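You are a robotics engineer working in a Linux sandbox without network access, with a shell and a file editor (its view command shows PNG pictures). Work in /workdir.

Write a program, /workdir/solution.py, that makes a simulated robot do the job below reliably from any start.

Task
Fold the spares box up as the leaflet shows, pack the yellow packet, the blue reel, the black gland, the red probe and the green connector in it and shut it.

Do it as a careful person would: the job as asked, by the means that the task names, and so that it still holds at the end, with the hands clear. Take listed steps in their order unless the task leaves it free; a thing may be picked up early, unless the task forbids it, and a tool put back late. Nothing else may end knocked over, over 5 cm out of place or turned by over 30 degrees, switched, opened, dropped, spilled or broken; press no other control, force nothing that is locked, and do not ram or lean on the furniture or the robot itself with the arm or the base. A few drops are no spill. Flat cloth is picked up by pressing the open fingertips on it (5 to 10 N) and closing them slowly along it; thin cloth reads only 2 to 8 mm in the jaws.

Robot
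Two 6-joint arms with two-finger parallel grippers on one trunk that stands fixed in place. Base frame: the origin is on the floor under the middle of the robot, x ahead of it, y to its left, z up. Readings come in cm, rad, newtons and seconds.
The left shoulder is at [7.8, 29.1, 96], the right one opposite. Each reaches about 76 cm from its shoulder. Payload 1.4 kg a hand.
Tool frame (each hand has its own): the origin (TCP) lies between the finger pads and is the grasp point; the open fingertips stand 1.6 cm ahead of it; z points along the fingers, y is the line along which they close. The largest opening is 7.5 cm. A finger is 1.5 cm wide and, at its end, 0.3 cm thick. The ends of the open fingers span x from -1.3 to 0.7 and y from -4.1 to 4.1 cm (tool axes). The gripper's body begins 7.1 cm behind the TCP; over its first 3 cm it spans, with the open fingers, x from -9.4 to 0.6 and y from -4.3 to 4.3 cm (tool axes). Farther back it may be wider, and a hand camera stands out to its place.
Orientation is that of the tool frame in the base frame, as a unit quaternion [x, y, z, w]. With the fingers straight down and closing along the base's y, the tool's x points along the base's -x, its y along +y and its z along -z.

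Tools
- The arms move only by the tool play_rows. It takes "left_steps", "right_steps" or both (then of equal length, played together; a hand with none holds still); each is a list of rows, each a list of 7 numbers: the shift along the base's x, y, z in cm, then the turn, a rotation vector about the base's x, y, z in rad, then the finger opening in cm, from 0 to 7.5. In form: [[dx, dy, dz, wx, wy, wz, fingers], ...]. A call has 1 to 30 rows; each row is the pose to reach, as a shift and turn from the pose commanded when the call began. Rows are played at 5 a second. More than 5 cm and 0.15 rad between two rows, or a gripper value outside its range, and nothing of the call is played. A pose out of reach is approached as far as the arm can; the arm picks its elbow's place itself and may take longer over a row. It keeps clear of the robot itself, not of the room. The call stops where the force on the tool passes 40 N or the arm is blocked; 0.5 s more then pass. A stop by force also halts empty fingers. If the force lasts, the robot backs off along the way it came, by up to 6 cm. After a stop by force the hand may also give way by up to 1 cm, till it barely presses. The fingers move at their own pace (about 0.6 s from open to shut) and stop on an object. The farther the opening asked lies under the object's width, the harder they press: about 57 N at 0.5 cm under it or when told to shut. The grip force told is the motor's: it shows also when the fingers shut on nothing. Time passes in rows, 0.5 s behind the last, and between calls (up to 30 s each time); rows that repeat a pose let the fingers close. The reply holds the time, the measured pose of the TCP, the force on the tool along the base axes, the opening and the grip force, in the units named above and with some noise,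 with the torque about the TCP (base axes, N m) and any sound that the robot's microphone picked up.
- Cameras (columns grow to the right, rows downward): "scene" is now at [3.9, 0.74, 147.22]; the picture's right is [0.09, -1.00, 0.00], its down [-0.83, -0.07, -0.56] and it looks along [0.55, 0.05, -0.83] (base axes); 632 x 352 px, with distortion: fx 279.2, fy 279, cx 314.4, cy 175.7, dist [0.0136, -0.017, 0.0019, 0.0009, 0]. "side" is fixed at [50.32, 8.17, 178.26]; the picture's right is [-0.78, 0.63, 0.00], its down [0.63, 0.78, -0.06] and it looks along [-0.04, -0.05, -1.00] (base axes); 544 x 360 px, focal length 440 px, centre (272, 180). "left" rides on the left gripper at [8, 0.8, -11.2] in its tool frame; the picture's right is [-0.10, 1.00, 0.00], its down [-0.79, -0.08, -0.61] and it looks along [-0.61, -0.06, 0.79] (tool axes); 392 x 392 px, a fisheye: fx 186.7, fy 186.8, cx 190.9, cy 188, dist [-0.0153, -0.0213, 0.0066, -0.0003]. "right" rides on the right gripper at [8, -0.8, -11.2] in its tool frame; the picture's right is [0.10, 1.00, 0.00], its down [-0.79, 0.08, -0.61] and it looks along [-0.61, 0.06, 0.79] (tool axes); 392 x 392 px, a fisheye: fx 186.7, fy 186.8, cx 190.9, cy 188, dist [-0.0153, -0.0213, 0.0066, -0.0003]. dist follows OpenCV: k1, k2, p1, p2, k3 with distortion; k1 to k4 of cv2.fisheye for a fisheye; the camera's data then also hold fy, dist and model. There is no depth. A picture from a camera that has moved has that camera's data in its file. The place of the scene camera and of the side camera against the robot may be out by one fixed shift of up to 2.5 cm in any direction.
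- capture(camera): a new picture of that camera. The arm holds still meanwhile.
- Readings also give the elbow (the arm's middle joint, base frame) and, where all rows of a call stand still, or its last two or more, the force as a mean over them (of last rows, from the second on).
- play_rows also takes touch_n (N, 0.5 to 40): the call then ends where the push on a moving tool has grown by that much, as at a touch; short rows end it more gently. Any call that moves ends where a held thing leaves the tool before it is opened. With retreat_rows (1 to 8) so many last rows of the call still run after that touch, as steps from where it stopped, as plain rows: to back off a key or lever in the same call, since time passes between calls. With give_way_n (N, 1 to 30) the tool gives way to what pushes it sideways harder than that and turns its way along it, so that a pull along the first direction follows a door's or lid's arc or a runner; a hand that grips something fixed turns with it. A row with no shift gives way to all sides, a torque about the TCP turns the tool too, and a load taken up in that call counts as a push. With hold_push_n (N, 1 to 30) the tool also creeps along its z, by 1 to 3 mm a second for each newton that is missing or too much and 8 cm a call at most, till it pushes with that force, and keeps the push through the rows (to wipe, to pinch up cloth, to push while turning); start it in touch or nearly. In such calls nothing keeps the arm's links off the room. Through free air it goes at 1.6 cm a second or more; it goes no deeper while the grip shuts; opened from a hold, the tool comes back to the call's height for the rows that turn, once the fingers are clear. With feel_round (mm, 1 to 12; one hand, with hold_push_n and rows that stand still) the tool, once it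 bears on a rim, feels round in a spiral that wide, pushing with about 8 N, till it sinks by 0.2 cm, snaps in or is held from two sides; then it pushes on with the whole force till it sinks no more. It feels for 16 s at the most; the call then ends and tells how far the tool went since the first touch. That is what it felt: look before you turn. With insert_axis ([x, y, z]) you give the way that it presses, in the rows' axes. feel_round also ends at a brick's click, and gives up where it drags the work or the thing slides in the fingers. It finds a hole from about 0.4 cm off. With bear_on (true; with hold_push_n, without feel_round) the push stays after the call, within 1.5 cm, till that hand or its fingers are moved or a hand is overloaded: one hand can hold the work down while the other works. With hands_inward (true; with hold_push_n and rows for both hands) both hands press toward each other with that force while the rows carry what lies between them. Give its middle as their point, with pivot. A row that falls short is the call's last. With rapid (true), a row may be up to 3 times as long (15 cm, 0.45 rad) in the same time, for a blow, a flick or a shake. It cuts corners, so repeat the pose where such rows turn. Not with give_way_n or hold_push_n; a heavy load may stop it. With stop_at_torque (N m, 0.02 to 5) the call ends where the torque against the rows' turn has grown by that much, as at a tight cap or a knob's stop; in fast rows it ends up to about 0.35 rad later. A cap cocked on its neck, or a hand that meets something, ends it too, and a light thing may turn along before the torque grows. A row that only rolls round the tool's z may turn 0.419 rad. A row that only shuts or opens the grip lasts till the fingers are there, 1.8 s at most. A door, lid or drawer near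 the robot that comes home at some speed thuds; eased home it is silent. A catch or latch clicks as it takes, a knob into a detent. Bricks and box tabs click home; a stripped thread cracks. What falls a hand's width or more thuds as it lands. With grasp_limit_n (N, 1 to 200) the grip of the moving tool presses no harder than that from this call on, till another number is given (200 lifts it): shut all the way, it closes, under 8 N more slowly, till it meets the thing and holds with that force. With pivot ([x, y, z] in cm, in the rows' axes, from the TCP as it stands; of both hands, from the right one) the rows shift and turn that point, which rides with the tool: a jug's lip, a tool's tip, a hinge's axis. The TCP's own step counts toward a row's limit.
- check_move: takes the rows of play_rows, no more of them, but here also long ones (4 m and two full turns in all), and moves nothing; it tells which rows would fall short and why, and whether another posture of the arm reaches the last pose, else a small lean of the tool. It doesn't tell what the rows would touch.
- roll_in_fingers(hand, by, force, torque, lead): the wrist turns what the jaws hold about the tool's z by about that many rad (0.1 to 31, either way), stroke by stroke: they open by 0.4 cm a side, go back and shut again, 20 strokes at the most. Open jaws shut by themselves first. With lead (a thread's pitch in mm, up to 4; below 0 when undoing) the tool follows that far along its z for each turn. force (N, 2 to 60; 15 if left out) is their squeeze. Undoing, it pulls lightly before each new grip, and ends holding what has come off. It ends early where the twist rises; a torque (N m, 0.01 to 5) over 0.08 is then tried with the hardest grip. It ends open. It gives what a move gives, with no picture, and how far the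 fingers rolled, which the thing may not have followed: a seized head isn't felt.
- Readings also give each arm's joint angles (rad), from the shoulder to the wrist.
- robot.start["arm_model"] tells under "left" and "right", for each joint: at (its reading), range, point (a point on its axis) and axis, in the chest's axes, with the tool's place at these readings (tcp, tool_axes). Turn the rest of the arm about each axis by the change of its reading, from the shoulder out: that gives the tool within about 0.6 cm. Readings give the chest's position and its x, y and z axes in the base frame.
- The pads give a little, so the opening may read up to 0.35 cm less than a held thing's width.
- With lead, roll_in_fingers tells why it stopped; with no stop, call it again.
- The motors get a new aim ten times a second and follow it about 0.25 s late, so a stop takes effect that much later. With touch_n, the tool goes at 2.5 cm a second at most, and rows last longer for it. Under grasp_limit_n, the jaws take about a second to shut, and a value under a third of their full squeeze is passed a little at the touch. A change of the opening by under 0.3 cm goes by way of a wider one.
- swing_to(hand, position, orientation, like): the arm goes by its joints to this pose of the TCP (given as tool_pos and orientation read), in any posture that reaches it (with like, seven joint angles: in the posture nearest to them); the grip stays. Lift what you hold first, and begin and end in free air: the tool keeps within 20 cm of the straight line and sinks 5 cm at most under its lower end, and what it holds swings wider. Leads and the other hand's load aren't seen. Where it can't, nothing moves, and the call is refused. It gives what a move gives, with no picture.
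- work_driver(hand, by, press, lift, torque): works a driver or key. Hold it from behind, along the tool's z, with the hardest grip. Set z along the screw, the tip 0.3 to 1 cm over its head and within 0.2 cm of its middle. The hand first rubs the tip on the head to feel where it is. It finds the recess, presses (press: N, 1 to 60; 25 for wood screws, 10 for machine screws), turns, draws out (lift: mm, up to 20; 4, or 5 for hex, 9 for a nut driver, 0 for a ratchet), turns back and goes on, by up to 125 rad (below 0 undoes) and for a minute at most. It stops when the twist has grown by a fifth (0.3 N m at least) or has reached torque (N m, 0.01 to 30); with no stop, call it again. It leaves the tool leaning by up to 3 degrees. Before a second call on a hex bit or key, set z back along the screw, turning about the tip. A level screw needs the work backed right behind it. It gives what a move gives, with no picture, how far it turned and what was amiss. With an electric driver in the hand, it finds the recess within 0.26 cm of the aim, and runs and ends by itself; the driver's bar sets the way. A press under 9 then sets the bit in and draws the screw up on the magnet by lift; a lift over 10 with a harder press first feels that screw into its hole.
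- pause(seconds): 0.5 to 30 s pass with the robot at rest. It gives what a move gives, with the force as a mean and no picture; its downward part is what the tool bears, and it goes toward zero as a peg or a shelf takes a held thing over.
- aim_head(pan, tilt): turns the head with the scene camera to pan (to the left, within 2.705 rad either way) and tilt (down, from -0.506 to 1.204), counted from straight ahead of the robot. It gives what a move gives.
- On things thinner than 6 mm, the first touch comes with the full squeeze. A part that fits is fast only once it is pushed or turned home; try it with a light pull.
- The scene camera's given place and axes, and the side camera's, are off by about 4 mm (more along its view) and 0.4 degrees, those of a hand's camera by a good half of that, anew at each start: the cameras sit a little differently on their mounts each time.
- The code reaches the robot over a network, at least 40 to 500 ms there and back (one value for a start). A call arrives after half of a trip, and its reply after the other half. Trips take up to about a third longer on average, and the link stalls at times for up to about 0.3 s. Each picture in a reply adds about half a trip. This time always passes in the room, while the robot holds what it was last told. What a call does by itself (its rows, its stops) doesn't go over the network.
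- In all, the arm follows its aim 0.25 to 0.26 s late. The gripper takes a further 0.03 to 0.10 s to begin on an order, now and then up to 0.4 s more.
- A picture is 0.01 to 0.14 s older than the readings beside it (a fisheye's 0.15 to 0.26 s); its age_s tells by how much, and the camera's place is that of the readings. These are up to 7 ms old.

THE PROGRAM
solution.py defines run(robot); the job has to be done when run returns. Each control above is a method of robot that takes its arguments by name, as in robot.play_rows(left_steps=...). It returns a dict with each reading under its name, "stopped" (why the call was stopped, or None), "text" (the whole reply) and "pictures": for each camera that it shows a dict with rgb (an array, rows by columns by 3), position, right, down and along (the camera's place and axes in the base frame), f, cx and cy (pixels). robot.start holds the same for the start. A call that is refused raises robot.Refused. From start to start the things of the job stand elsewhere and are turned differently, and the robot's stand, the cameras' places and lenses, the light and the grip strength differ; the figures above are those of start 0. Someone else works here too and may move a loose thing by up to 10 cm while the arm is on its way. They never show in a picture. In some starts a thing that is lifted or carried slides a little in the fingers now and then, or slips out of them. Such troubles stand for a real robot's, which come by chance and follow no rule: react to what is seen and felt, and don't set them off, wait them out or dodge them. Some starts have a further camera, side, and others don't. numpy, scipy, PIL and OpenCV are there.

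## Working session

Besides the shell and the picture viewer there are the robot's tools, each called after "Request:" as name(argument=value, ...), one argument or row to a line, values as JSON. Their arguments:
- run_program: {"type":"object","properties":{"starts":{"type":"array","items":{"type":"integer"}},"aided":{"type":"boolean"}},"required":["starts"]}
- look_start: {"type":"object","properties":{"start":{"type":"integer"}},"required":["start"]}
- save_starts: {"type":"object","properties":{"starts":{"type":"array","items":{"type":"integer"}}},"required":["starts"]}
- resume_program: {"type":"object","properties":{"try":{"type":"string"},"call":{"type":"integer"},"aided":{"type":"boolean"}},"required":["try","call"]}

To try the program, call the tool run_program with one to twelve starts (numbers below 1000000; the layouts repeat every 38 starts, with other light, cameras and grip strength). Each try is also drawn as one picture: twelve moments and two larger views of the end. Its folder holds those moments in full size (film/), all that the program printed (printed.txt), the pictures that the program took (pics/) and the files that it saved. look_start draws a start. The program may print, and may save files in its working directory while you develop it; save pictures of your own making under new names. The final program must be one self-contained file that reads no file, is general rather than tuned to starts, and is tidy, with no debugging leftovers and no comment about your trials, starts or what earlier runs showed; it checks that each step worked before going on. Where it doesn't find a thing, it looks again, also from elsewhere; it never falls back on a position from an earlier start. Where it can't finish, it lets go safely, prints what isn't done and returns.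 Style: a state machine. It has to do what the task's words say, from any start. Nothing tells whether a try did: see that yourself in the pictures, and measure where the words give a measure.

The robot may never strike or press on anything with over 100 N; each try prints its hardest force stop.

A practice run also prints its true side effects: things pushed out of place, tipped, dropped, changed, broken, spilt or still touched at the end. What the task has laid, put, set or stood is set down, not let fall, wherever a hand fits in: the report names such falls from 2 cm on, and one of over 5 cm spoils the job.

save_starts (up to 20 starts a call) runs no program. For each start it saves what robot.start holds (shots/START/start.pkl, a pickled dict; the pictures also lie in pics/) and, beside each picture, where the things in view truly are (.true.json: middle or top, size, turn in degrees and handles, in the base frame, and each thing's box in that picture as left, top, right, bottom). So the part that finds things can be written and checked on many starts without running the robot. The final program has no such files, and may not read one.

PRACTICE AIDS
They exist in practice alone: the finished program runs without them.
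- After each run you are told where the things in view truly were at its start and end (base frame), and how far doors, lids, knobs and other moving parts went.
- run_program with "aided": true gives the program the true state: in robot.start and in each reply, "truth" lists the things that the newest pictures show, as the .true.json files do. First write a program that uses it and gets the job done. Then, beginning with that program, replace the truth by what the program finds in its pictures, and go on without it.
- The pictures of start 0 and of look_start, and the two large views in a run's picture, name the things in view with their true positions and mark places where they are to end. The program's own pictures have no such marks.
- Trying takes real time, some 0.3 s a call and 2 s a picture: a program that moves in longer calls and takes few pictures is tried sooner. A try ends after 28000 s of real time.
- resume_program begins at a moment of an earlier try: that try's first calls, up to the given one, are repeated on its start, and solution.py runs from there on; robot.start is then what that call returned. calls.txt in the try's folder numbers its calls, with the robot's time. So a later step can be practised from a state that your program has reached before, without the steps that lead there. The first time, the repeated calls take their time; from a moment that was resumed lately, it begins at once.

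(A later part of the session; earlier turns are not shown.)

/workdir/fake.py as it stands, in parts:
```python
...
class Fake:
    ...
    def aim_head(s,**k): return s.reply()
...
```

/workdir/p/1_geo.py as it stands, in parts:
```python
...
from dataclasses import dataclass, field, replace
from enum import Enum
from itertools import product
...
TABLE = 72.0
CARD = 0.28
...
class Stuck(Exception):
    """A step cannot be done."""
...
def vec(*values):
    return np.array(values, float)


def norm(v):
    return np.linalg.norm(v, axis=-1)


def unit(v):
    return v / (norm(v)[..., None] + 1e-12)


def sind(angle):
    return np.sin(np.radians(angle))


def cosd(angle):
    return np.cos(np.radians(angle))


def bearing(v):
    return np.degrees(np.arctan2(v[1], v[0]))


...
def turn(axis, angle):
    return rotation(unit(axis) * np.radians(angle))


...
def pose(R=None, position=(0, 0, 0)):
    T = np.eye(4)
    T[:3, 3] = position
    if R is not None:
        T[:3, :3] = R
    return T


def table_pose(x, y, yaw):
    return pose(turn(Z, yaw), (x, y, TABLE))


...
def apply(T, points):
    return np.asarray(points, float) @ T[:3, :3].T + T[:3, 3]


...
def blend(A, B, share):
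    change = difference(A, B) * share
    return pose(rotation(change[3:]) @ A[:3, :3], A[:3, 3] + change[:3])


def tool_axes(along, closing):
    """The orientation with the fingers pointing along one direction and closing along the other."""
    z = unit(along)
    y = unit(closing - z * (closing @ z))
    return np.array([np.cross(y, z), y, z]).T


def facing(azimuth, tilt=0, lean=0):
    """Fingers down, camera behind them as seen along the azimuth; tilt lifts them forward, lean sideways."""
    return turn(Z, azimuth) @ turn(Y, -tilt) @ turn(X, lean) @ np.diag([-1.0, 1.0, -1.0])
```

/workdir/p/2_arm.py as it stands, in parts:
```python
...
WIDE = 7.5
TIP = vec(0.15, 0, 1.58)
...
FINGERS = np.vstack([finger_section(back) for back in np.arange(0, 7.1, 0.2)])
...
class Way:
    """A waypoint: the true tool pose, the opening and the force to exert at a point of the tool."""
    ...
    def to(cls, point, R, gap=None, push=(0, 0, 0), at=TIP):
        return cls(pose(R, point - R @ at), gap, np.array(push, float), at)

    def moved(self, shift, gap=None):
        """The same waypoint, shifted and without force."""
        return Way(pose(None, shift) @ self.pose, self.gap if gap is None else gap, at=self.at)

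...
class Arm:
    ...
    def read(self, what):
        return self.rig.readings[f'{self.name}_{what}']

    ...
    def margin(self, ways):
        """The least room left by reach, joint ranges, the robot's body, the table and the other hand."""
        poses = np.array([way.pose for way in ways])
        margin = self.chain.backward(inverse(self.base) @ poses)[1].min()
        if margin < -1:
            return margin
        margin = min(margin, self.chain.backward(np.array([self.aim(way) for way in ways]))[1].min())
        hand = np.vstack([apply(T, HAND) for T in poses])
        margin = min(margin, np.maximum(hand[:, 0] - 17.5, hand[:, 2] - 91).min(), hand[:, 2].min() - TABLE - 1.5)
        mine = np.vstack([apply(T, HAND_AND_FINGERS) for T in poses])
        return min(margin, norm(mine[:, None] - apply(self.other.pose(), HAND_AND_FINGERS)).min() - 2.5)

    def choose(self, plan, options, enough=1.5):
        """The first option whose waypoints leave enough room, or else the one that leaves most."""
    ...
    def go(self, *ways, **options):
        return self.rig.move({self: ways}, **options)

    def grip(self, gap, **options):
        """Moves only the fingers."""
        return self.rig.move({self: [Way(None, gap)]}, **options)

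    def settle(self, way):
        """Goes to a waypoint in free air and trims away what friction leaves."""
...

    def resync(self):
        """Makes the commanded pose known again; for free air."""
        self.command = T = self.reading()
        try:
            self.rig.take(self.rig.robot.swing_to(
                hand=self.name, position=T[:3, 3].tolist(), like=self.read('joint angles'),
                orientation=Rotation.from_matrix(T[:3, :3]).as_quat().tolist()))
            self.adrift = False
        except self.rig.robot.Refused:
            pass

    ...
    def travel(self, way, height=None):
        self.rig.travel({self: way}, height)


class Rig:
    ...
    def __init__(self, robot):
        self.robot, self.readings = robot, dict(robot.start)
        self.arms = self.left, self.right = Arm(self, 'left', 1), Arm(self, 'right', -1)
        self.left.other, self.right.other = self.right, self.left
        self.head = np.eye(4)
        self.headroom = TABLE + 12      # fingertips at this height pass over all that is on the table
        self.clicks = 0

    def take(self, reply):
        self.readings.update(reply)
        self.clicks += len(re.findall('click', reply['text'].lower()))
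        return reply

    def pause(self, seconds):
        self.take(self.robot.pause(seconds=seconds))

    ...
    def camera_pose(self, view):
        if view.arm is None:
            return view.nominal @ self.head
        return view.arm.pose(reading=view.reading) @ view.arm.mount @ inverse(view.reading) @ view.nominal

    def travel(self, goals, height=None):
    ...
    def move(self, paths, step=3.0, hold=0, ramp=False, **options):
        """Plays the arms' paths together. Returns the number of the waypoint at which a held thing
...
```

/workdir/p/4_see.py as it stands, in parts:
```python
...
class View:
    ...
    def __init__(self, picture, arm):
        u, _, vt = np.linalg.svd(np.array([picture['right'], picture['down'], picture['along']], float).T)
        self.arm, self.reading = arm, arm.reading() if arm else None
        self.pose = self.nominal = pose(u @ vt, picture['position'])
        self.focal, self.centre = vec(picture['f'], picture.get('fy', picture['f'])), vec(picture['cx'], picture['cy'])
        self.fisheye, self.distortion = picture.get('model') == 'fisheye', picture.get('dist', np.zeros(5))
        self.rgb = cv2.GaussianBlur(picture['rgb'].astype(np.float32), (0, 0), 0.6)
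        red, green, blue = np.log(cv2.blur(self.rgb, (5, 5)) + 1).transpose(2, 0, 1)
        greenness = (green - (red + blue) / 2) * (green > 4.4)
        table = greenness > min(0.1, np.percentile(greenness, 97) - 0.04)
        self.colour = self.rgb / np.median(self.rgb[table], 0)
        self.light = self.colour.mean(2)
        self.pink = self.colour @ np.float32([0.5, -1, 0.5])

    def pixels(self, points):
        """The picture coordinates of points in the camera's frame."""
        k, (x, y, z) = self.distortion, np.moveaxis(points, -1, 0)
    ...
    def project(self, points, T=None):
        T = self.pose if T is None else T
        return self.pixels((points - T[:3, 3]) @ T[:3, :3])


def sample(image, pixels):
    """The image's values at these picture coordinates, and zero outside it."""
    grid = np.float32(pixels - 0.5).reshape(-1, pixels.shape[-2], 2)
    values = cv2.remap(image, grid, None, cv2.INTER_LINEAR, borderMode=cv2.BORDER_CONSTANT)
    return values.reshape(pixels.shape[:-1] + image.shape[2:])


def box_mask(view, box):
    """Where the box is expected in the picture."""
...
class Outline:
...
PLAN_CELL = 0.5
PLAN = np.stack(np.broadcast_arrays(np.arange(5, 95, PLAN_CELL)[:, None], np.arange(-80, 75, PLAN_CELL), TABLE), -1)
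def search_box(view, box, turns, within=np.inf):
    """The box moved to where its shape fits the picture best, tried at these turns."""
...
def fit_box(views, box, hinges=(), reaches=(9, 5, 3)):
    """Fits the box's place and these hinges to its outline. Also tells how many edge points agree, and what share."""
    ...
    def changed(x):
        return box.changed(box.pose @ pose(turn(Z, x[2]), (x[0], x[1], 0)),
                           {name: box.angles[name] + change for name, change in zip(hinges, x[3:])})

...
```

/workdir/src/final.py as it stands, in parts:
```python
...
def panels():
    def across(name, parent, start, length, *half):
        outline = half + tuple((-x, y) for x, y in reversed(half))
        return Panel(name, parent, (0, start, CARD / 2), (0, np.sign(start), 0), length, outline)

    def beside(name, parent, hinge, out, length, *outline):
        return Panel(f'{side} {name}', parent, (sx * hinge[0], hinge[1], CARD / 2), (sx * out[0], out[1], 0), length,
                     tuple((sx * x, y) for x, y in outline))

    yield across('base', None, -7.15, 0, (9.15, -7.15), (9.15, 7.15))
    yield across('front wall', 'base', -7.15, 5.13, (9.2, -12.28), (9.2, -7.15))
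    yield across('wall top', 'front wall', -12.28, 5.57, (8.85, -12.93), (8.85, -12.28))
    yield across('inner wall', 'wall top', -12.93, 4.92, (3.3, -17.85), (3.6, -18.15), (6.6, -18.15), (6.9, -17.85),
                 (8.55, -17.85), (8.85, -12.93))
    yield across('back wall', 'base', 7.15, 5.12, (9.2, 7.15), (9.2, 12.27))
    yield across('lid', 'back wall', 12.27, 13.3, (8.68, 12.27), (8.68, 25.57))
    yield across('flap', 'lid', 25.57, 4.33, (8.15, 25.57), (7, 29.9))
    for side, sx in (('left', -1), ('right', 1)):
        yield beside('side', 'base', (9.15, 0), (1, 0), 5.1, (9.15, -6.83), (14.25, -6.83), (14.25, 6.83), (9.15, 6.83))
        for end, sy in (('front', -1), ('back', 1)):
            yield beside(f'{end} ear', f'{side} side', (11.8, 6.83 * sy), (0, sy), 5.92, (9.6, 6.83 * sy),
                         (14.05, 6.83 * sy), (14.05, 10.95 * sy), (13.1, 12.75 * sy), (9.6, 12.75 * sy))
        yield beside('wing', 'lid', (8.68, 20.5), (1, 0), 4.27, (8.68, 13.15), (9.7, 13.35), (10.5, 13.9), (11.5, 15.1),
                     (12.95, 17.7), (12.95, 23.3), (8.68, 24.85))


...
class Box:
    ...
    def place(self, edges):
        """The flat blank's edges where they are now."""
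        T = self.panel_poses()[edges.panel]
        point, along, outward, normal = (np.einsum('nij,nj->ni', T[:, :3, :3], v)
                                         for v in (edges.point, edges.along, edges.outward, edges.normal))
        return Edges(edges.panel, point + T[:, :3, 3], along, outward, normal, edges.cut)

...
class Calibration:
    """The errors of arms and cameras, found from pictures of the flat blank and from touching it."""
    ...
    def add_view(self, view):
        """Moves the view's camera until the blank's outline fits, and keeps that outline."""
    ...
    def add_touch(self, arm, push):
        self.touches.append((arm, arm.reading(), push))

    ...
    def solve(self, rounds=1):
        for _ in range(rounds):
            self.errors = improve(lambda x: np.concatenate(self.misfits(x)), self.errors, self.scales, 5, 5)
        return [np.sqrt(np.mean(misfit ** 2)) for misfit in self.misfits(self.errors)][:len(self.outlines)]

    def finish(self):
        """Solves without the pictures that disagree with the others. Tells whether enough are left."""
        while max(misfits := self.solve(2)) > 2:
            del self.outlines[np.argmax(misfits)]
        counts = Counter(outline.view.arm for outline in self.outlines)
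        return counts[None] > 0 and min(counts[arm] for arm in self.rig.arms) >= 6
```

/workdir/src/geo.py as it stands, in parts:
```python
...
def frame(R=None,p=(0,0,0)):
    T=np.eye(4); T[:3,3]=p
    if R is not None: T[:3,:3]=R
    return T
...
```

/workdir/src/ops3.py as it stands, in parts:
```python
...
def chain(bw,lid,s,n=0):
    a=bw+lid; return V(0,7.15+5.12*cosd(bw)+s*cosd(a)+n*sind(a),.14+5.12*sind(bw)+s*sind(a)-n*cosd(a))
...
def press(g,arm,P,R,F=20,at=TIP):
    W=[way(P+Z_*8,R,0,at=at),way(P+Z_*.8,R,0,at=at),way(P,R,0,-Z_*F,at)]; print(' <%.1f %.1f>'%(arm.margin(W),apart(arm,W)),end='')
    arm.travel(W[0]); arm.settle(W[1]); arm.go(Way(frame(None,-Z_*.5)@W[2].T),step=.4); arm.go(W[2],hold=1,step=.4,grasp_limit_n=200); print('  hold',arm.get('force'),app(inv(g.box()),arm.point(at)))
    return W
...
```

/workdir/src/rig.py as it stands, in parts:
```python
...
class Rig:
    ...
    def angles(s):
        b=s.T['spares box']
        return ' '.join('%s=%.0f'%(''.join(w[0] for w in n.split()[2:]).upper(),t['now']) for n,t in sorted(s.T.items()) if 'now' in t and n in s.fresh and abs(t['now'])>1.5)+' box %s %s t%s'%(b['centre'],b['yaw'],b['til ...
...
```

View /workdir/v/a.png

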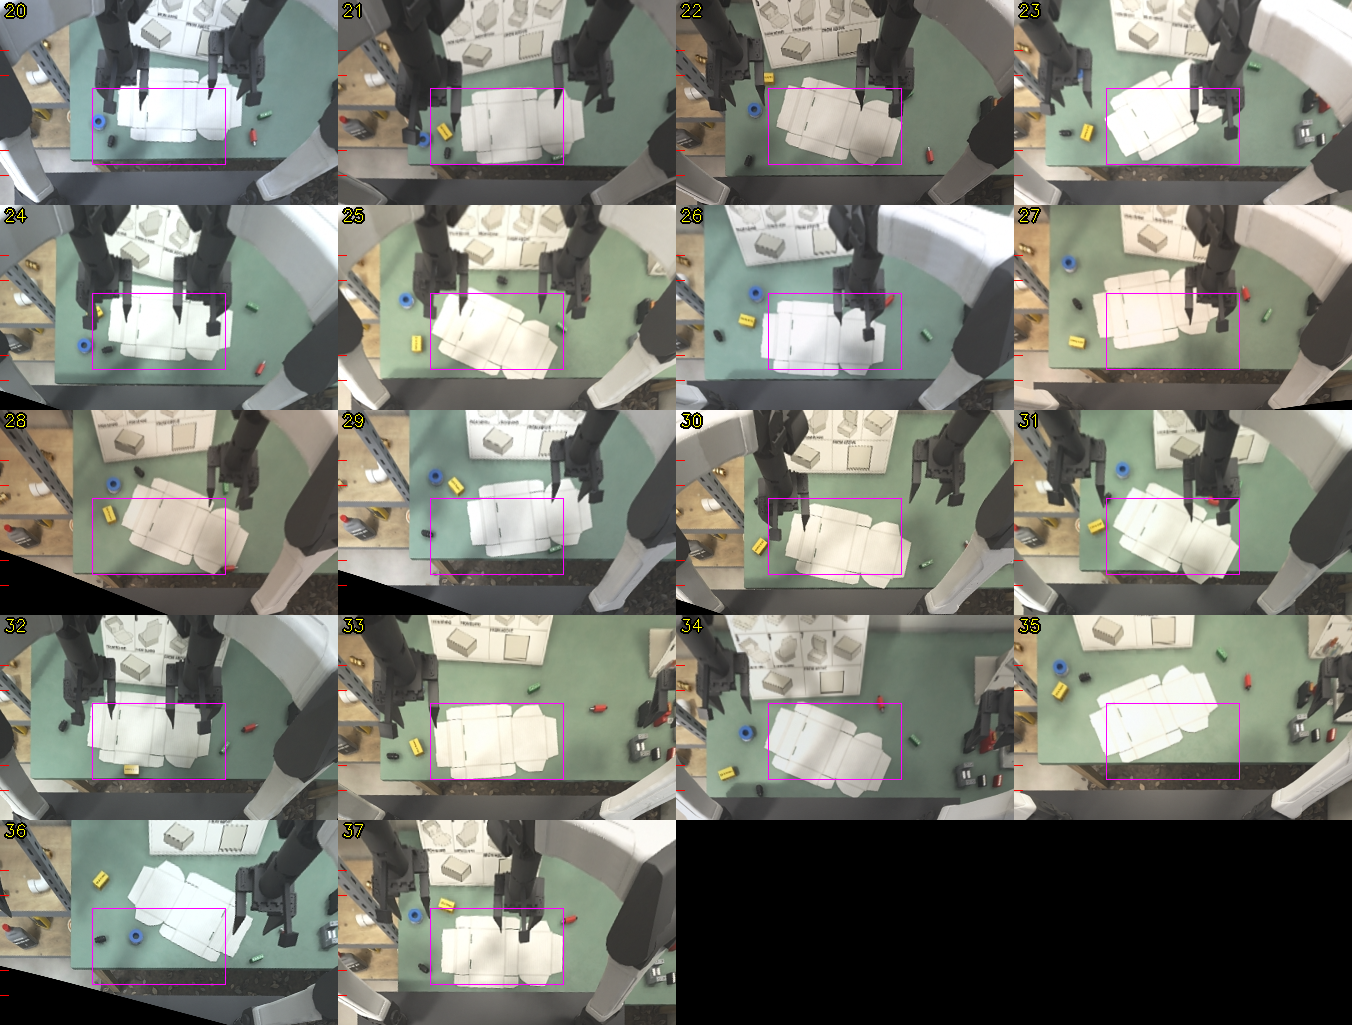

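```bash
cd /workdir && grep -v '^$' runs/055_start33/printed.txt | cut -c1-260 | head -75
```

```text
Mon Dec 21 23:14:30 2026 /workdir/runs/055_start33
 <(24.0, 24.0, 0) 4.7>  grip yellow packet 3.37
 <(0,) 10.9> <(0,) 8.6>drag  box [39.0, 5.1, 72.2] -172.0 t0
wall top left (0, 1, -10, np.float64(2.864144370723557))
 touch(-0.84 0.29 a-3 g7.25 f0)>0 grip(-0.74 0.20 a-2 g7.02 f4)>0 sweep(-0.45 0.20 a4 g6.03 f5)>4 up(-0.37 0.38 a48 g4.64 f0)>2 [55] rest 3 WT=3 box [39.0, 5.2, 72.2] -172.0 t0
 touch(-0.79 0.32 a-3 g7.26 f0)>3 grip(-0.59 0.15 a-2 g6.99 f4)>3 sweep(-0.37 0.15 a4 g5.98 f15)>6 up(0.14 0.33 a48 g4.41 f0)>13 [57] rest 13 WT=13 box [39.0, 5.3, 72.2] -172.0 t0
 touch(-0.79 0.19 a-2 g7.23 f0)>13 grip(-0.58 0.18 a-2 g5.97 f11)>13 up(0.16 0.61 a49 g4.53 f8)>37 [66] rest 14 IW=9 WT=14 box [39.0, 5.2, 72.2] -172.0 t0
 touch(-0.79 0.18 a-1 g7.23 f0)>14 grip(-0.51 0.21 a-2 g5.80 f9)>13 up(0.05 0.67 a48 g4.07 f9)>35 [65] rest 15 IW=17 WT=15 box [39.0, 4.9, 72.2] -172.0 t0
left side left (4, 1, 0, np.float64(2.4324593317884435))
 touch(-0.74 0.29 a-3 g6.57 f0)>0 grip(-0.24 0.22 a-2 g5.79 f8)>0 sweep(-0.39 0.22 a4 g5.78 f6)>7 up(-0.16 0.46 a47 g3.71 f0)>0 [59] rest 0 IW=17 WT=15 box [39.2, 4.9, 72.1] -172.0 t0
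 touch(-0.80 0.35 a-3 g6.65 f0)>0 grip(-0.41 0.13 a-2 g5.88 f7)>0 sweep(-0.57 0.17 a3 g5.88 f6)>6 up(-0.34 0.40 a47 g3.80 f0)>13 [60] rest 13 IW=17 LS=13 WT=15 box [39.3, 5.0, 72.1] -173.0 t0
 touch(-1.38 0.21 a-1 g7.24 f0)>13 grip(-0.90 0.21 a-1 g5.99 f11)>14 up(-0.70 0.54 a48 g4.54 f8)>60 [72] rest 27 IW=17 LS=27 WT=15 box [38.6, 4.7, 72.2] -172.0 t0
right side left (-4, -1, -10, np.float64(2.245241590288237))
 touch(-1.01 0.23 a-4 g6.73 f0)>0 grip(-0.88 0.31 a-3 g5.77 f5)>1 sweep(-0.87 0.30 a3 g5.75 f4)>8 up(-0.41 0.36 a47 g3.84 f0)>22 [58] rest 22 IW=17 LS=27 RS=22 WT=15 box [38.6, 4.7, 72.1] -172.0 t0
 touch(-1.54 0.22 a-1 g7.20 f0)>22 grip(-1.38 0.18 a-1 g5.94 f5)>22 up(-0.77 0.42 a48 g4.11 f7)>77 [81] rest 36 IW=17 LS=26 RS=36 WT=15 box [39.1, 4.6, 72.1] -173.0 t0
 <13.5>  hold [-0.4, 0.0, 19.6] [ 0.31  9.7  -0.21]
 <(0, 18, 150) 1.7 6.5> peak 137 [7.6, 0.7, 12.3]
 left side LS=81 RS=36 box [39.1, 4.6, 72.1] -172.0 t0
 <12.0>  hold [-0.3, 0.2, 20.1] [ 0.2  -9.74 -0.14]
 <(10, 18, -60) 1.5 2.8> peak 142 [-3.9, 0.7, 13.4]
 right side IW=17 LS=81 RBE=-11 RFE=-11 RS=87 WT=15 box [39.1, 4.6, 72.1] -172.0 t0
 <(-1, 0) 7.2>shift IW=17 LS=81 RBE=-11 RFE=-11 RS=87 WT=15 box [40.0, 0.3, 72.2] -180.0 t0
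 <13.5>  hold [-1.1, 1.1, 20.4] [  0.25 -10.69  -0.18]
 <(30, 20, 0, 0) 1.8 6.2>right back ear 37 87 IW=17 RBE=37 RFE=-11 RS=87 WT=15 box [40.1, 0.2, 72.1] -179.0 t0
 <(30, -3, 90, 0) 3.8 6.4>left back ear 93 81 IW=17 LBE=93 LS=81 RFE=-11 WT=15 box [40.0, 0.2, 72.1] -179.0 t0
 <14.5>  hold [0.1, -0.7, 19.9] [ 0.44  4.86 -0.21]
 <(30, 5, 90, 0) 2.5 1.3>left front ear 93 82 IW=17 LBE=93 LFE=93 LS=82 RBE=37 RS=87 WT=15 box [40.0, 0.2, 72.1] -179.0 t0
 <(30, 12, 0, 8) 2.5 1.9>right front ear 92 84 IW=17 LBE=93 LS=81 RBE=37 RFE=92 RS=84 WT=15 box [40.5, -0.1, 72.1] 178.0 t0
 <(-1, 35) 7.8 2.3>10 [86, 41, 41, '?', 84, 93, 92] [40.5, -0.1, 72.1] [-0.2, 0.0, 4.0] 5.37 1.2 [ 0.01 -5.8   4.79]
 ! ['stopped in row 4 (left hand): the held thing left the tool; the commanded pose is now the measured one'] STOP: row 4 (left hand): the held thing left the tool; the commanded pose is now the  [2.7, -1.3, 1.2] [0.6, -0.4, -0.2]12 [85, 54, 57, 84, '?', 89, 9
14 [88, 59, 87, 86, '?', 89, 89] [40.6, -0.2, 72.1] [-1.9, 0.7, 5.3] 2.62 1.8 [-0.14 -6.09  2.6 ]
sq [90, 68, 112, 88, 88, 90, 90] [40.8, 0.2, 72.2] [-1.1, 0.2, 0.6] 0.85 53.3 [-0.23 -7.08  2.19]
rel FW=61 IW=64 LBE=92 LFE=88 LS=82 RBE=37 RFE=88 RS=85 WT=36 box [40.5, 1.2, 72.2] 179.0 t0
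FW=50 IW=61 RBE=37 RFE=88 WT=35 box [40.5, 1.2, 72.1] 179.0 t0
left lid wing right (0, 1, 0, np.float64(4.324078652437027))
 touch(-0.62 0.17 a-3 g5.83 f0)>0 grip(0.03 0.30 a-3 g4.48 f8)>0 sweep(0.08 0.29 a4 g4.45 f6)>8 ! ['stops so far: 1', 'stopped in row 9 (right hand): the arm was blocked (hand on something outside); the comma STOP: row 9 (right hand): the arm was blocked (hand
 ! ['stops so far: 1'] ! ['stops so far: 1'] ! ['stops so far: 1'] ! ['stops so far: 1'] ! ['stops so far: 1'] ! ['stops so far: 1'] touch(-1.30 0.12 a-1 g6.44 f0)>16 ! ['stops so far: 1'] ! ['stops so far: 1'] grip(-1.01 0.24 a-1 g5.19 f17)>16 ! ['stops so fa
right lid wing right (0, 1, -20, np.float64(1.8139815762841138))
 ! ['stops so far: 2'] ! ['stops so far: 2'] ! ['stops so far: 2'] ! ['stops so far: 2'] ! ['stops so far: 2'] touch(-0.85 0.15 a-3 g5.82 f0)>0 ! ['stops so far: 2'] ! ['stops so far: 2'] grip(-0.67 0.31 a-3 g5.15 f4)>0 ! ['stops so far: 2'] sweep(-0.66 0.28 a
 ! ['stops so far: 2'] ! ['stops so far: 2'] ! ['stops so far: 2'] ! ['stops so far: 2'] touch(-1.60 0.13 a-2 g6.41 f0)>15 ! ['stops so far: 2'] ! ['stops so far: 2'] grip(-1.20 0.20 a-1 g5.21 f15)>16 ! ['stops so far: 2'] ! ['stops so far: 2'] up(-0.58 0.45 a
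lid flap right (0, -1, 0, np.float64(3.9978725041719745))
 ! ['stops so far: 2'] ! ['stops so far: 2'] ! ['stops so far: 2'] ! ['stops so far: 2'] ! ['stops so far: 2'] touch(-0.71 0.11 a-3 g5.88 f0)>0 ! ['stops so far: 2'] ! ['stops so far: 2'] grip(-0.67 0.32 a-3 g5.66 f4)>0 ! ['stops so far: 2'] sweep(-0.49 0.31 a
 ! ['stops so far: 2'] ! ['stops so far: 2'] ! ['stops so far: 2'] ! ['stops so far: 2'] touch(-1.48 0.08 a-2 g6.59 f0)>10 ! ['stops so far: 2'] ! ['stops so far: 2'] grip(-1.11 0.24 a-1 g5.24 f15)>12 ! ['stops so far: 2'] ! ['stops so far: 2'] up(-0.47 0.47 a
 ! ['stops so far: 2'] ! ['stops so far: 2'] <5.1> ! ['stops so far: 2'] ! ['stops so far: 2'] ! ['stops so far: 2'] ! ['stops so far: 2'] ! ['stops so far: 2']  hold [0.1, -0.6, 20.0] [ 0.34 10.18 -0.34]
 <(-10, 18, 180) 4.3 3.3> ! ['stops so far: 2'] ! ['stops so far: 2'] ! ['stops so far: 2'] peak 172 [1.0, -1.0, 11.6] ! ['stops so far: 2']
 left lid wing LBE=92 LLW=101 LS=81 LF=30 RBE=37 RLW=35 RS=85 box [40.5, 1.6, 72.1] 178.0 t0
 <(10, 18, 90) 2.6 2.1> ! ['stops so far: 2'] ! ['stops so far: 2'] ! ['stops so far: 2'] ! ['stops so far: 2'] peak 172 [-0.3, 0.0, 9.1] ! ['stops so far: 2']
 right lid wing LBE=92 LLW=101 LS=81 LF=30 RBE=37 RLW=101 RS=85 box [40.5, 1.6, 72.1] 178.0 t0
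 ! ['stops so far: 2'] ! ['stops so far: 2'] ! ['stops so far: 2'] <5.0> ! ['stops so far: 2'] ! ['stops so far: 2'] ! ['stops so far: 2'] ! ['stops so far: 2'] ! ['stops so far: 2'] ! ['stops so far: 2']  hold [0.3, -0.4, 19.5] [ 0.39 14.17 -0.49]
 <(25, 18, 90) 9.8 3.9> ! ['stops so far: 2'] ! ['stops so far: 2'] ! ['stops so far: 2'] ! ['stops so far: 2'] peak 172 [0.8, -0.1, 10.1] ! ['stops so far: 2']
 lid flap LBE=92 LLW=101 LS=81 LF=101 RBE=37 RLW=101 RS=85 box [40.5, 1.6, 72.2] 178.0 t0
 ! ['stops so far: 2'] ! ['stops so far: 2'] ! ['stops so far: 2'] <(1, 25) 4.2 21.0> ! ['stops so far: 2'] ! ['stops so far: 2'] ! ['stops so far: 2'] ! ['stops so far: 2'] ! ['stops so far: 2']lifted BW=10 IW=61 LBE=92 LLW=101 L=28 LF=101 RBE=37 RLW=90 RS=80
 ! ['stops so far: 2'] ! ['stops so far: 2'] ! ['stops so far: 2']lid LBE=92 LLW=101 L=6 LF=101 RBE=37 RLW=90 RS=80 WT=34 box [40.4, 2.5, 72.2] 178.0 t0
 ! ['stops so far: 2'] ! ['stops so far: 2']Mon Dec 21 23:22:37 2026 
```

```bash
cd /workdir && python3 - <<'EOF'
s=open('p/2_arm.py').read()
s=s.replace('''        """The least room left by reach, joint ranges, the robot's body, the table and the other hand."""''','''        """The least room left by reach, joint ranges, the robot's body, table, leaflet and the other hand."""''')
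s=s.replace('''        margin = min(margin, np.maximum(hand[:, 0] - 17.5, hand[:, 2] - 91).min(), hand[:, 2].min() - TABLE - 1.5)
''','''        x, y, z = hand.T
        margin = min(margin, np.maximum(x - self.base[0, 3] - 17.5, z - 91).min(), z.min() - TABLE - 1.5,
                     (np.interp(y, *self.rig.horizon) + 0.2 * (z - TABLE) - x).min())
''')
s=s.replace('''        self.clicks = 0
''','''        self.horizon = [0], [np.inf]    # for each y, the x at which the leaflet stands
        self.clicks = 0
''')
s=s.replace("x - self.base[0, 3] - 17.5","x - 17.5")
s=s.replace('''    def resync(self):''','''    def press(self, way):
        """Sets the fingertips down at the waypoint and leaves them pushing."""
        self.travel(way.moved(8 * Z))
        self.settle(way.moved(0.8 * Z))
        self.go(way.moved(-0.5 * Z), way, step=0.4, hold=1, grasp_limit_n=200)

    def rise(self, gap=None):
        self.trim = np.zeros(6)
        way = Way(self.pose())
        self.go(way.moved(0.8 * Z, gap), way.moved(8 * Z))

    def resync(self):''')
open('p/2_arm.py','w').write(s)
s=open('p/4_see.py').read()
s=s.replace('''        self.pink = self.colour @ np.float32([0.5, -1, 0.5])
''','''        self.pink = self.colour @ np.float32([0.5, -1, 0.5])
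        self.table = ((np.abs(self.pink) < 0.05 * self.light) & (self.light > 0.55) &
                      (np.abs(self.colour[..., 0] - self.colour[..., 2]) < 0.14 * self.light))
''')
open('p/4_see.py','w').write(s)
EOF
cat > p/6_bench.py <<'EOF'


# ------------------------------------------------------------------ the bench

@dataclass(frozen=True)
class Part:
    """A thing to pack: its length, width and height, and its place in the box (X counted toward the robot)."""
    name: str
    size: tuple
    slot: tuple
    round: bool = False


PARTS = (Part('yellow packet', (5.6, 3.4, 2.0), (-3.6, -2.4)), Part('blue reel', (5.2, 5.2, 1.8), (-3.0, 3.0), True),
         Part('black gland', (4.2, 2.6, 2.3), (4.0, 3.9)), Part('red probe', (6.6, 2.3, 2.0), (3.7, -2.9)),
         Part('green connector', (4.7, 1.5, 2.1), (3.8, 0.4)))

CAMERA = vec(8, 0, -11.2)           # a hand's camera in the tool frame
SIGHT = unit(vec(-0.14, 0, 1))      # the middle of what it sees past the fingers


def looking(eye, target, azimuth):
    """The waypoint that has the hand's camera at the eye and the target in sight."""
    R, sight = facing(azimuth), unit(target - eye)
    R = turn(np.cross(R @ SIGHT, sight), np.degrees(np.arccos(R @ SIGHT @ sight))) @ R
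    return Way.to(eye, R, WIDE, at=CAMERA)


class Bench:
    """What is known of the table, the box and the parts, and the looking that finds it out."""

    # For the left arm: where its camera is put for calibration, and which way it faces.
    STATIONS = ((28, 20, 104, -20), (34, 32, 100, -75), (26, 2, 103, 0), (44, 26, 102, -110), (36, -8, 100, 25),
                (46, 8, 102, -60), (22, 26, 98, -45), (40, 14, 106, 40), (30, -12, 99, -30), (48, 20, 98, -10),
                (34, 10, 98, -95), (24, 12, 96, 20))

    def __init__(self, rig):
        self.rig = rig
        self.box = None
        self.places = {}    # each part's pose on the table, with X along its length
        self.room = self.front_edge = self.left_edge = self.leaflet = None

    @property
    def sense(self):
        """1 if the box has its lid to the robot's right and its right side toward the robot, else -1."""
        return -np.sign(self.box.pose[0, 0])

    def overview(self):
        """A picture from the head with the arms out of the way."""
        self.rig.travel({arm: Way.to(vec(36, 33 * arm.side, 107), facing(0, 35)) for arm in self.rig.arms})
        return self.rig.view()

    def find_blank(self):
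        for pan in (0, 0.4, -0.4):
            self.rig.take(self.rig.robot.aim_head(pan=pan, tilt=1.0))
            view = self.overview()
            box, _, share = fit_box([view], search_box(view, Box(table_pose(45, 0, 0)), np.arange(0, 360, 4)))
            if share > 0.55:
                self.box = box
                self.map_table(view)
                return view
        raise Stuck('the flat box is not to be seen')

    def map_table(self, view):
        """Finds the table's edges, the leaflet's foot and how much free room there is round each spot."""
        pixels = view.project(PLAN)
        blank = cv2.dilate(sample(box_mask(view, self.box), pixels), np.ones((5, 5))) > 127
        bare = cv2.morphologyEx(sample(np.uint8(view.table) * 255, pixels), cv2.MORPH_OPEN, np.ones((3, 3))) > 127
        free = cv2.morphologyEx(np.uint8(bare | blank), cv2.MORPH_CLOSE, np.ones((3, 3)))
        labels = cv2.connectedComponents(free, connectivity=4)[1]
        free = labels == np.bincount(labels[blank]).argmax()
        self.room = cv2.distanceTransform(np.uint8(np.pad(free, 1)), cv2.DIST_L2, 5)[1:-1, 1:-1] * PLAN_CELL
        x, y = PLAN[..., 0], PLAN[..., 1]
        ahead = np.abs(y[0]) < 32
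        self.front_edge = np.percentile(np.where(free, x, 99).min(0)[ahead], 60)
        self.left_edge = np.median(np.where(free, y, -99).max(1)[np.abs(x[:, 0] - self.front_edge - 20) < 15])
        far = np.where(free & ahead, x, 0).max(0)
        far = np.where((far > 50) & (y[0] < self.left_edge - 3), far, 99)
        self.rig.horizon = y[0], -cv2.dilate(-far, np.ones((7, 1))).ravel()
        self.leaflet = np.percentile(far[np.abs(y[0]) < 22], 20)

    def calibrate(self, overview):
        """Tells whether the arms and cameras could be calibrated on the flat blank."""
        rig, calibration = self.rig, Calibration(self.rig, self.box)
        calibration.add_view(overview)
        for arm in rig.arms:
            for number, (x, y, z, azimuth) in enumerate(self.STATIONS):
                way = looking(vec(x, y * arm.side, z), apply(self.box.pose, (0, 6, 0)), azimuth * arm.side)
                if arm.margin([way]) > 0.7:
                    arm.travel(way)
                    arm.go(way, hold=1)
                    if calibration.add_view(rig.view(arm)) and number < 3:
                        calibration.solve()
            overview = self.overview()
            calibration.add_view(overview)
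        if not calibration.finish():
            return False
        for arm in rig.arms:
            def plan(y, tilt):
                point = apply(calibration.box.pose, (0, y, CARD))
                return [Way.to(point, facing(bearing(point - arm.chain.shoulder), tilt), 0, -14 * Z)]

            way, = arm.plan(plan, product(vec(-4, -14, 8, 20) * arm.side * self.sense, (10, 25, 40)), 2)
            arm.press(way)
            calibration.add_touch(arm, way.push)
            arm.rise()
            self.overview()
        calibration.solve(2)
        self.box = calibration.box
        overview.pose = rig.camera_pose(overview)
        self.map_table(overview)
        return True

    def watch(self):
        """Pictures of the box from the head and from both its ends."""
        goals = {}
        for arm in self.rig.arms:
            middle = apply(self.box.pose, (0, 4, 0))
            point = vec(np.clip(middle[0] - 6, 30, 38), np.clip(middle[1], -10, 10) + 26 * arm.side, 92)
            goals[arm] = Way.to(point, facing(-80 * arm.side, 35))
        self.rig.travel(goals)
        return [self.rig.view(arm) for arm in (None, *self.rig.arms)]

    def look(self, *hinges):
        """Measures anew where the box stands and how far these hinges are folded."""
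        views = self.watch()
        self.box = self.measure(views, self.box, hinges)
EOF
cat > p/7_hands.py <<'EOF'


# ------------------------------------------------------------------ handling

def on_lid(wall, lid, along, outside=0.0):
    """A point that far along the lid and outside it, with the back wall and the lid folded by these angles."""
    slope = wall + lid
    return vec(0, 7.15 + 5.12 * cosd(wall) + along * cosd(slope) + outside * sind(slope),
               CARD / 2 + 5.12 * sind(wall) + along * sind(slope) - outside * cosd(slope))


class Hands:
    """What the hands do to the box and the parts. Points and directions are in the box frame."""

    def __init__(self, bench):
        self.bench, self.rig = bench, bench.rig
        self.sense = bench.sense
        self.front_arm, self.lid_arm = self.rig.arms[::int(self.sense)]

    @property
    def box(self):
        return self.bench.box

    def own_end(self, arm):
        return -Y if arm is self.front_arm else Y

    def inward(self, arm, tilt):
        """Fingers closing across the box and the hand leaning toward its own end, away from the other hand."""
        return facing(-bearing(self.own_end(arm)), tilt)

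    def hold_down(self, arm, y, tilt=30):
        arm.press(self.box.way((0, y, CARD), self.inward(arm, tilt), 0, -20 * Z, vec(0.6, 0, TIP[2])))

    def drag(self, goal):
        """Slides the box to the goal under the fingertips of both hands."""
        boxes = [self.box.changed(blend(self.box.pose, goal, share)) for share in np.linspace(0, 1, 5)]
        paths = {}
        for arm, spots in ((self.front_arm, (-4, -10, -15)), (self.lid_arm, (18, 23))):
            def plan(y, tilt):
                points = [apply(box.pose, (0, y, CARD)) for box in boxes]
                R = facing(bearing(points[2] - arm.chain.shoulder), tilt)
                push = 8 * (0.35 * unit(points[-1] - points[0]) - Z)
                return [Way.to(points[0], R, 0, -8 * Z), *(Way.to(point, R, 0, push) for point in points[1:]),
                        Way.to(points[-1], R, 0, -8 * Z)]

            flat = self.box.angles['wall top'] < 5 and self.box.angles['front wall'] < 5
            paths[arm] = arm.plan(plan, [(y, tilt) for tilt in (10, 20, 30, 40) for y in spots[:3 if flat else 1]], 2)
            arm.travel(paths[arm][0].moved(6 * Z))
        self.rig.move({arm: [path[0].moved(Z)] for arm, path in paths.items()})
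        self.rig.move({arm: [path[0].moved(-0.5 * Z), path[0]] for arm, path in paths.items()}, 0.5, grasp_limit_n=200)
        self.rig.move(paths, 1.2)
        self.rig.move({arm: [path[-1].moved(0 * Z)] for arm, path in paths.items()}, 0.6)
        self.rig.move({arm: [path[-1].moved(6 * Z)] for arm, path in paths.items()})
        self.bench.box = boxes[-1]

    def pinch_up(self, arm, name, start):
        """Starts a crease: one fingertip holds the card down inside it while the other lifts the panel by its edge."""
        panel, flat, top = PANELS[name], start < 8, 48
        out, length = vec(*panel.out), panel.length
        edge = length * cosd(max(0, start - 6))
        inside = min(1.0 if name == 'wall top' else 0.8 if flat else 1.5, 6.7 - edge)
        wide, level, force = inside + edge + 0.75, -3.3 if flat else -1.5, 21 if flat else 19

        def poser(sign, lean, along):
            def way(tilt, gap, force=0, x=0, z=0, order=None):
                R = tool_axes(out * sind(tilt) - Z * cosd(tilt), sign * out) @ turn(Y, lean * max(tilt, 0) / top)
                point = panel.hinge + out * (x - inside) + np.cross(Z, out) * along + Z * (z + CARD / 2)
                inner_tip = vec(TIP[0] - 0.55 * np.sign(lean), -sign * (gap / 2 + 0.15), TIP[2])
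                return self.box.way(point, R, gap if order is None else order, -force * Z, inner_tip)
            return way

        def plan(*option):
            way = poser(*option)
            return [way(0, 7, z=6), way(level, 7, force), way(25, 5, 16), way(top, 4, 12), way(top, 4, z=2)]

        shifts = (0, -1.5, 1.5) if 'wing' in name else (0, -2, 2, -4, 4)
        options = sorted(product((1, -1), (0, -10, 10, -20, 20), shifts), key=lambda o: abs(o[1]) + 1.7 * abs(o[2]))
        way = poser(*arm.choose(plan, options, 2)[0])
        arm.travel(way(level, wide, z=6))
        arm.go(way(level, wide, z=3.2))
        arm.settle(way(level, wide, z=0.9))
        landing = way(level, wide, z=-0.6)
        arm.go(landing, step=0.5, hold=1)
        error = (apply(arm.pose(-3 * Z), landing.at) - way(level, wide).point) @ self.box.pose[:3, :3]
        way = partial(way, x=error @ out, z=error[2] - 0.12 * flat)
        arm.go(way(level, wide, force), step=0.6)

        def span(tilt, fold, inside=inside):
            if fold > 90 + tilt:
                return inside * sind(fold) / sind(fold - tilt)
            return inside * cosd(tilt) + length * cosd(fold - tilt) - 0.15

        shut = inside + length - 1.2 if flat else 0
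        arm.go(way(level, span(level, start), force, order=shut), hold=3, grasp_limit_n=7)
        if flat:
            tilts = (-3, -2.7, -2.4, -2.1, -1.8, -1.5, -1.2, -0.8, -0.4, 0, 1, 2, 3.5)
            arm.go(*(way(tilt, span(0, 0) - 0.15, force, order=shut) for tilt in tilts))
        gap = arm.gap
        arm.go(way(3.5 * flat, gap, force, order=shut), grasp_limit_n=11)
        inside_now = max(0, gap + 0.15 - length * cosd(start))
        ahead = bearing((inside_now + length * cosd(start), length * sind(start))) - level
        ways = []
        for tilt in np.linspace(3.5, top, 9)[1:]:
            fold = tilt + ahead + np.degrees(np.arcsin(min(1, inside_now * sind(tilt + ahead) / length)))
            ways.append(way(tilt, span(tilt, fold, inside_now), np.interp(tilt, (10, 50), (force, 11.5)), order=0.8 * shut))
        arm.go(*ways, step=4, hold=1)
        gap, arm.trim = arm.gap, np.zeros(6)
        tip = apply(arm.pose(), way(top, gap).at) - way(top, gap, x=0).point
        way, wide = partial(way, x=tip @ self.box.pose[:3, :3] @ out), min(WIDE, max(gap + 1, 3 + inside))
        arm.go(way(top, gap, 3, order=gap + 0.5), way(top, wide, z=0.5), way(top / 2, wide, z=2.7), way(top / 2, wide, z=7))

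    def bear_on(self, panel, hinge, fold, R, moment):
        """The waypoint at which the shut fingers bear on a panel's outside, folded that far, with that moment in N cm."""
        out = vec(*panel.out)
        radial, normal = out * cosd(fold) + Z * sind(fold), Z * cosd(fold) - out * sind(fold)
        corners = FINGERS @ R.T
        along, off = corners @ radial, corners @ normal
        for bite in np.arange(1.4, along.min(), -0.1):
            first = np.argmax(np.where(along <= bite, off, -np.inf))
            point = hinge + radial * (panel.length - bite) - normal * (off[first] + CARD / 2)
            if (first < 4 or norm(corners[first]) < 1.7) and point[2] >= 0.4:
                break
        push = normal * moment / (panel.length - bite + along[first])
        if first >= 4:
            slope = bearing((max(bite, 0.01), off[first] + CARD / 2))
            push = push - radial * norm(push) * np.tan(np.radians(np.clip(slope - 30, 0, 40)))
        return self.box.way(point, R, 0, push)

    def push_over(self, arm, name, top, moment, force, seconds):
        """Folds a started panel far beyond upright, so that it springs back to about upright."""
        panel, start = PANELS[name], self.box.angles[name]
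        out = vec(*panel.out)
        away = self.own_end(arm) * abs(out[0])
        hinge = panel.hinge + away * (3 if 'side' in name else 0.5)
        outward = self.box.pose[:3, :3] @ out

        def plan(tilt, lean, roll):
            R = tool_axes(-Z - out * np.tan(np.radians(tilt)) - away * np.tan(np.radians(lean)), np.cross(out, Z))
            at = partial(self.bear_on, panel, hinge, R=R @ turn(Z, roll))
            ways = [at(fold, moment=moment * min(1, (fold - start + 5) / 40) * (0.5 + fold / 260))
                    for fold in np.linspace(start, 135, 10)]
            down = force * unit(-Z - outward * np.tan(np.radians(90 - top / 2)))
            ways += [replace(at(135 + (top - 135) * share, moment=0), push=ways[9].push * (1 - share) + down * share)
                     for share in (0.5, 1)]
            back = [at(135, moment=0.6 * moment)] + [at(fold, moment=0).moved(0.3 * Z) for fold in (120, 100, 85)]
            return [ways[0].moved(1.5 * outward + Z * z) for z in (8, 0.7, 0)] + ways + back + [back[-1].moved(5 * Z + outward)]

        rolls = (0, 180, 30, -30, 150, -150, 60, -60, 120, -120, 90, -90)
        ways = arm.plan(plan, product((10, 0, -10, -20), (18, 8), rolls) if out[0] else product((25,), (0,), (90, -90)))
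        arm.travel(ways[0])
        arm.settle(ways[1])
        arm.go(*ways[2:15], step=1, hold=1)
        self.rig.pause(seconds)
        arm.trim = np.zeros(6)
        arm.go(*ways[15:], step=1.5)

    def fold_ear(self, arm, name):
        """Swings an ear in with the fingertips and then squeezes it against its side."""
        sx, sy = np.sign(PANELS[name].hinge[:2])
        out, start = sx * X, min(self.box.angles[name], 60)
        outer = -np.sign(self.inward(arm, 0)[:, 1] @ out)

        def turned(lean, tilt, roll):
            R = turn(np.cross(out, Z), -tilt) @ self.inward(arm, lean)
            return R @ turn(Z, roll * np.sign(-R[:, 1] @ out))

        def overhang(option):
            return (FINGERS[:72] @ turned(*option[:3]).T @ -out).max()

        def plan(lean, tilt, roll, last_tilt):
            def swing(fold, radius, off, gap=0, push=1.5, up=0):
                share = np.clip((fold - 35) / 55, 0, 1)
                radial, normal = vec(-sx * sind(fold), sy * cosd(fold), 0), vec(sx * cosd(fold), sy * sind(fold), 0)
                return self.box.way(vec(9.15 * sx, 6.83 * sy, 1.2 + share + up) + radial * radius + normal * off,
                                    turned(lean, tilt + (last_tilt - tilt) * share, roll * (1 - share)), gap,
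                                    -normal * push, TIP + Y * outer * gap / 2)

            def astride(gap, y, x=0, up=0):
                return self.box.way((sx * (9.45 - gap / 2 - x), sy * y, 2.2 + up), turned(lean, last_tilt, 0), gap)

            return [swing(start, 4.7, 2.4, 0, 0, 5.5), swing(start, 4.7, 2.4, 0, 0),
                    *(swing(fold, np.interp(fold, (0, 50), (4.8, 4.4)), 0.7) for fold in np.linspace(start, max(start, 50), 5)),
                    swing(70, 4.2, 0.8, 3), swing(90, 4.1, 1, 5.7), swing(110, 4.1, 0.8, 5.3), swing(130, 4, 0.6, 3.9),
                    astride(2.6, 3.8), astride(0.9, 3.5),
                    astride(0.9, 3.5, 0.6), astride(2.2, 3.8, 0.7), astride(3.3, 4.8, 0.7), astride(3.8, 6.2, 0.7),
                    astride(3.8, 7.5, 0.6), astride(3.8, 8.8, 0.3), astride(3.8, 9, 0, 4.5)]

        options = [option for option in product((30, 22), (20, 12, 5, -3), (0, 30, 60, 90), (0, -8, 8))
                   if overhang(option) < 0.8]
        options.sort(key=lambda option: max(overhang(option), 0.62) + option[2] / 3000 + abs(option[3]) / 100)
        ways = arm.plan(plan, options, 1.2)
        arm.travel(ways[0])
        arm.settle(ways[1])
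        arm.go(*ways[2:13], step=1.3, hold=6, ramp=True, grasp_limit_n=25)
        arm.go(*ways[13:], step=1.5, ramp=True)

    def astride_front(self, y, z, tilt=0, gap=0, push=(0, 0, 0), finger=1):
        """A waypoint of the inner (1) or outer (-1) fingertip at the front wall, the hand leaning toward the robot."""
        R = tool_axes(Y * sind(tilt) - Z * cosd(tilt), -self.sense * Y) @ turn(Y, -25)
        return self.box.way((4 * self.sense, y, z), R, gap, push, TIP - Y * self.sense * finger * (gap / 2 + 0.15))

    def roll_front(self):
        """Raises the front wall and rolls the inner wall over the ears, ending with both between the pads."""
        arm, way, radius = self.front_arm, self.astride_front, 3.2
        arm.travel(way(-20, 6, 35))
        arm.go(way(-19.5, 0.7, 35), step=1.5, hold=1)
        ways = [way(-16.5, 0.7, 35)]
        ways += [way(-7.15 - reach * cosd(fold), 0.14 + reach * sind(fold), 35, gap, vec(0, sind(fold), cosd(fold)) * 1.5)
                 for fold, reach, gap in ((15, 8.8, 0), (30, 8.5, 0), (45, 8.2, 0), (60, 8, 1.5), (75, 8, 2.5), (90, 8, 3.5))]
        ways += [way(-5.5, 7.8, 35, 4.6, (0, 2, -0.5)), way(-4.6, 7.2, 35, 5.4, (0, 1.3, -2.5))]
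        for fold, slack, push in ((75, 0.5, 4.5), (90, 0.4, 6), (105, 0.2, 7.5), (120, 0, 7.5), (135, 0, 6.5), (150, 0, 5)):
            y = -7.3 + 0.65 * sind(min(fold, 90)) + radius * sind(fold) + 0.25 * cosd(fold)
            z = 5.27 + 0.65 * cosd(min(fold, 90)) + radius * cosd(fold) + 0.15 * sind(fold)
            tilt = np.interp(fold, (85, 135, 150), (35, 12, 3))
            ways.append(way(y, z, tilt, (y + 7.45) / cosd(tilt) - 0.15 + slack, -push * Z))
        while ways:
            reached = arm.go(*ways, step=1.2, ramp=True, grasp_limit_n=200)
            ways = [] if reached is None else ways[reached + 1:]
        for _ in range(3):
            if arm.go(replace(way(-6.25, 1.8, 0, 0.9), gap=0), step=0.4, hold=5, grasp_limit_n=32) is None:
                break

    def leave_front(self):
        self.front_arm.go(self.astride_front(-5.5, 2, 0, 2.6), hold=2)
        self.front_arm.go(self.astride_front(-5.5, 8, 0, 2.6))

    def press_wall_top(self, force):
        self.lid_arm.press(self.box.way((-6 * self.sense, -6.65, 5.5), self.inward(self.lid_arm, 25), 0, -force * Z,
                                        vec(0.6, 0, TIP[2])))

    def lift_lid(self):
        """Lifts the lid by a wing until its crease leaves room for a finger under it."""
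        arm = self.lid_arm

        def plan(name, tilt):
            sx, lean = np.sign(PANELS[name].hinge[0]), self.box.angles[name] - 90

            def way(wall, lid, gap, up=0):
                slope = turn(X, wall + lid) @ turn(Y, -sx * lean)
                point = on_lid(wall, lid, 8.7) + X * sx * 8.68 + slope @ Z * (1.8 + up)
                return self.box.way(point, slope @ self.inward(arm, tilt + 0.3 * (wall + lid)), gap)

            wall, lid = self.box.angles['back wall'], self.box.angles['lid']
            return [way(wall, lid, 3.5, 6), way(wall, lid, 3.5), way(wall, lid, 0), way(22, 8, 0), way(34, 15, 0),
                    way(48, 22, 0), way(34, 12, 0), way(21, 6, 0), way(21, 6, 3.5), way(21, 6, 3.5, 5)]

        wings = ('right wing', 'left wing')[::int(self.sense)]
        ways = arm.plan(plan, product(wings, (30, 20)))
        arm.travel(ways[0])
        arm.settle(ways[1])
        arm.go(ways[2], hold=4, grasp_limit_n=14)
        arm.go(*ways[3:8], step=2)
        arm.go(ways[8], hold=2)
        arm.go(ways[9])

    def behind_lid(self, wall, lid, force=0.0, off=0.0):
        """The waypoint at which the shut fingers bear on the lid's outside."""
        slope = wall + lid
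        tilt = np.interp(slope, (30, 90, 180), (48, 40, 25))
        point = on_lid(wall, lid, np.interp(slope, (10, 60, 140, 180), (12, 11.3, 11, 9.5)),
                       np.interp(slope, (10, 60), (1.2, 0.3)) + off)
        return self.box.way(point, tool_axes(-Y * sind(tilt) - Z * cosd(tilt), -self.sense * Y), 0,
                            force * (Z * cosd(slope) - Y * sind(slope)))

    def push_lid(self, *folds):
        """Gets a finger behind the lid and pushes it through these angles of the back wall and the lid."""
        arm, wall, lid = self.lid_arm, self.box.angles['back wall'], self.box.angles['lid']
        start, back = self.behind_lid(wall, lid), self.box.pose[:3, 1]
        arm.travel(start.moved(5 * back + 6 * Z))
        arm.go(start.moved(4 * back - 0.5 * Z), start, step=2)
        arm.go(*(self.behind_lid(*fold) for fold in folds if fold[0] + fold[1] > wall + lid), step=2)

    def raise_lid(self):
        self.push_lid((40, 14, 1), (55, 20, 1.5), (70, 26, 2))
        last = self.behind_lid(30, 8, off=0.5)
        self.lid_arm.go(self.behind_lid(52, 16), last, last.moved(4 * self.box.pose[:3, 1]), step=2)
        self.lid_arm.rise()

    def shut_lid(self):
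        """Pushes the lid home; the other hand holds the front wall and then backs it."""
        holder, pusher, wall = self.front_arm, self.lid_arm, partial(self.astride_front, finger=-1)
        holder.travel(wall(-8.2, 9, 0, 2.8))
        holder.settle(wall(-8.2, 6.5, 0, 2.8))
        holder.go(wall(-8.2, 2.6, 0, 2.8), step=1.5)
        holder.go(replace(wall(-7.45, 2.6, 0, 0.9), gap=0), hold=3, grasp_limit_n=40)
        self.push_lid((45, 18, 1), (60, 32, 1.5), (73, 45, 2))
        holder.go(wall(-7.5, 2.8, 0, 2), wall(-7.5, 4.6, 8, 2.2), wall(-7.5, 4.6, 40, 2.2), wall(-7.55, 3.6, 45, 0),
                  step=1.5, ramp=True)
        pusher.go(*(self.behind_lid(*fold) for fold in ((78, 58, 2), (81, 70, 2.5), (84, 82, 3), (88, 90, 4), (91, 91, 8))),
                  step=1, hold=2)
        self.rig.pause(10)
        pusher.rise()
        holder.go(wall(-10, 4, 45), wall(-12, 9, 45))

    def grasp(self, place, part, heading, tilt, lean=0):
        """The waypoint at which the open fingers stand round a part; the heading is counted from its length."""
        width = abs(cosd(heading)) * part.size[1] + abs(sind(heading)) * part.size[0]
        width = part.size[0] if part.round else width
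        height = 0.4 + 0.5 * abs(sind(tilt)) + width / 2 * abs(sind(lean))
        R = place[:3, :3] @ facing(heading, tilt, lean)
        return Way.to(apply(place, Z * height) + R[:, 2] * 0.6 * abs(sind(tilt)), R, min(WIDE, width + 2.4))

    def pick(self, arm, part, way):
        """Takes a part up. Tells whether it is in the fingers."""
        arm.travel(way.moved(7 * Z))
        arm.settle(way.moved(3 * Z))
        arm.go(way, step=1.2)
        arm.grip(0, hold=4, grasp_limit_n=25)
        arm.go(way.moved(3 * Z, 0), step=1.5)
        return arm.gap > 0.5

    def put(self, arm, way, height):
        """Carries the part at that height and sets it down. Tells whether it stayed in the fingers till then."""
        gap = arm.gap
        arm.travel(way.moved(Z * max(3, height - way.point[2]), 0), height)
        if arm.gap < 0.5:
            return False
        arm.settle(way.moved(2.6 * Z, 0))
        arm.go(way.moved(-0.1 * Z, 0), step=0.8, hold=1)
        arm.grip(gap + 1, hold=2)
        arm.go(way.moved(Z * 8, gap + 1), step=2)
        return True
EOF
sed -i 's/^from enum import Enum/from enum import Enum\nfrom functools import partial/' p/1_geo.py
```

```text
(no output)
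```

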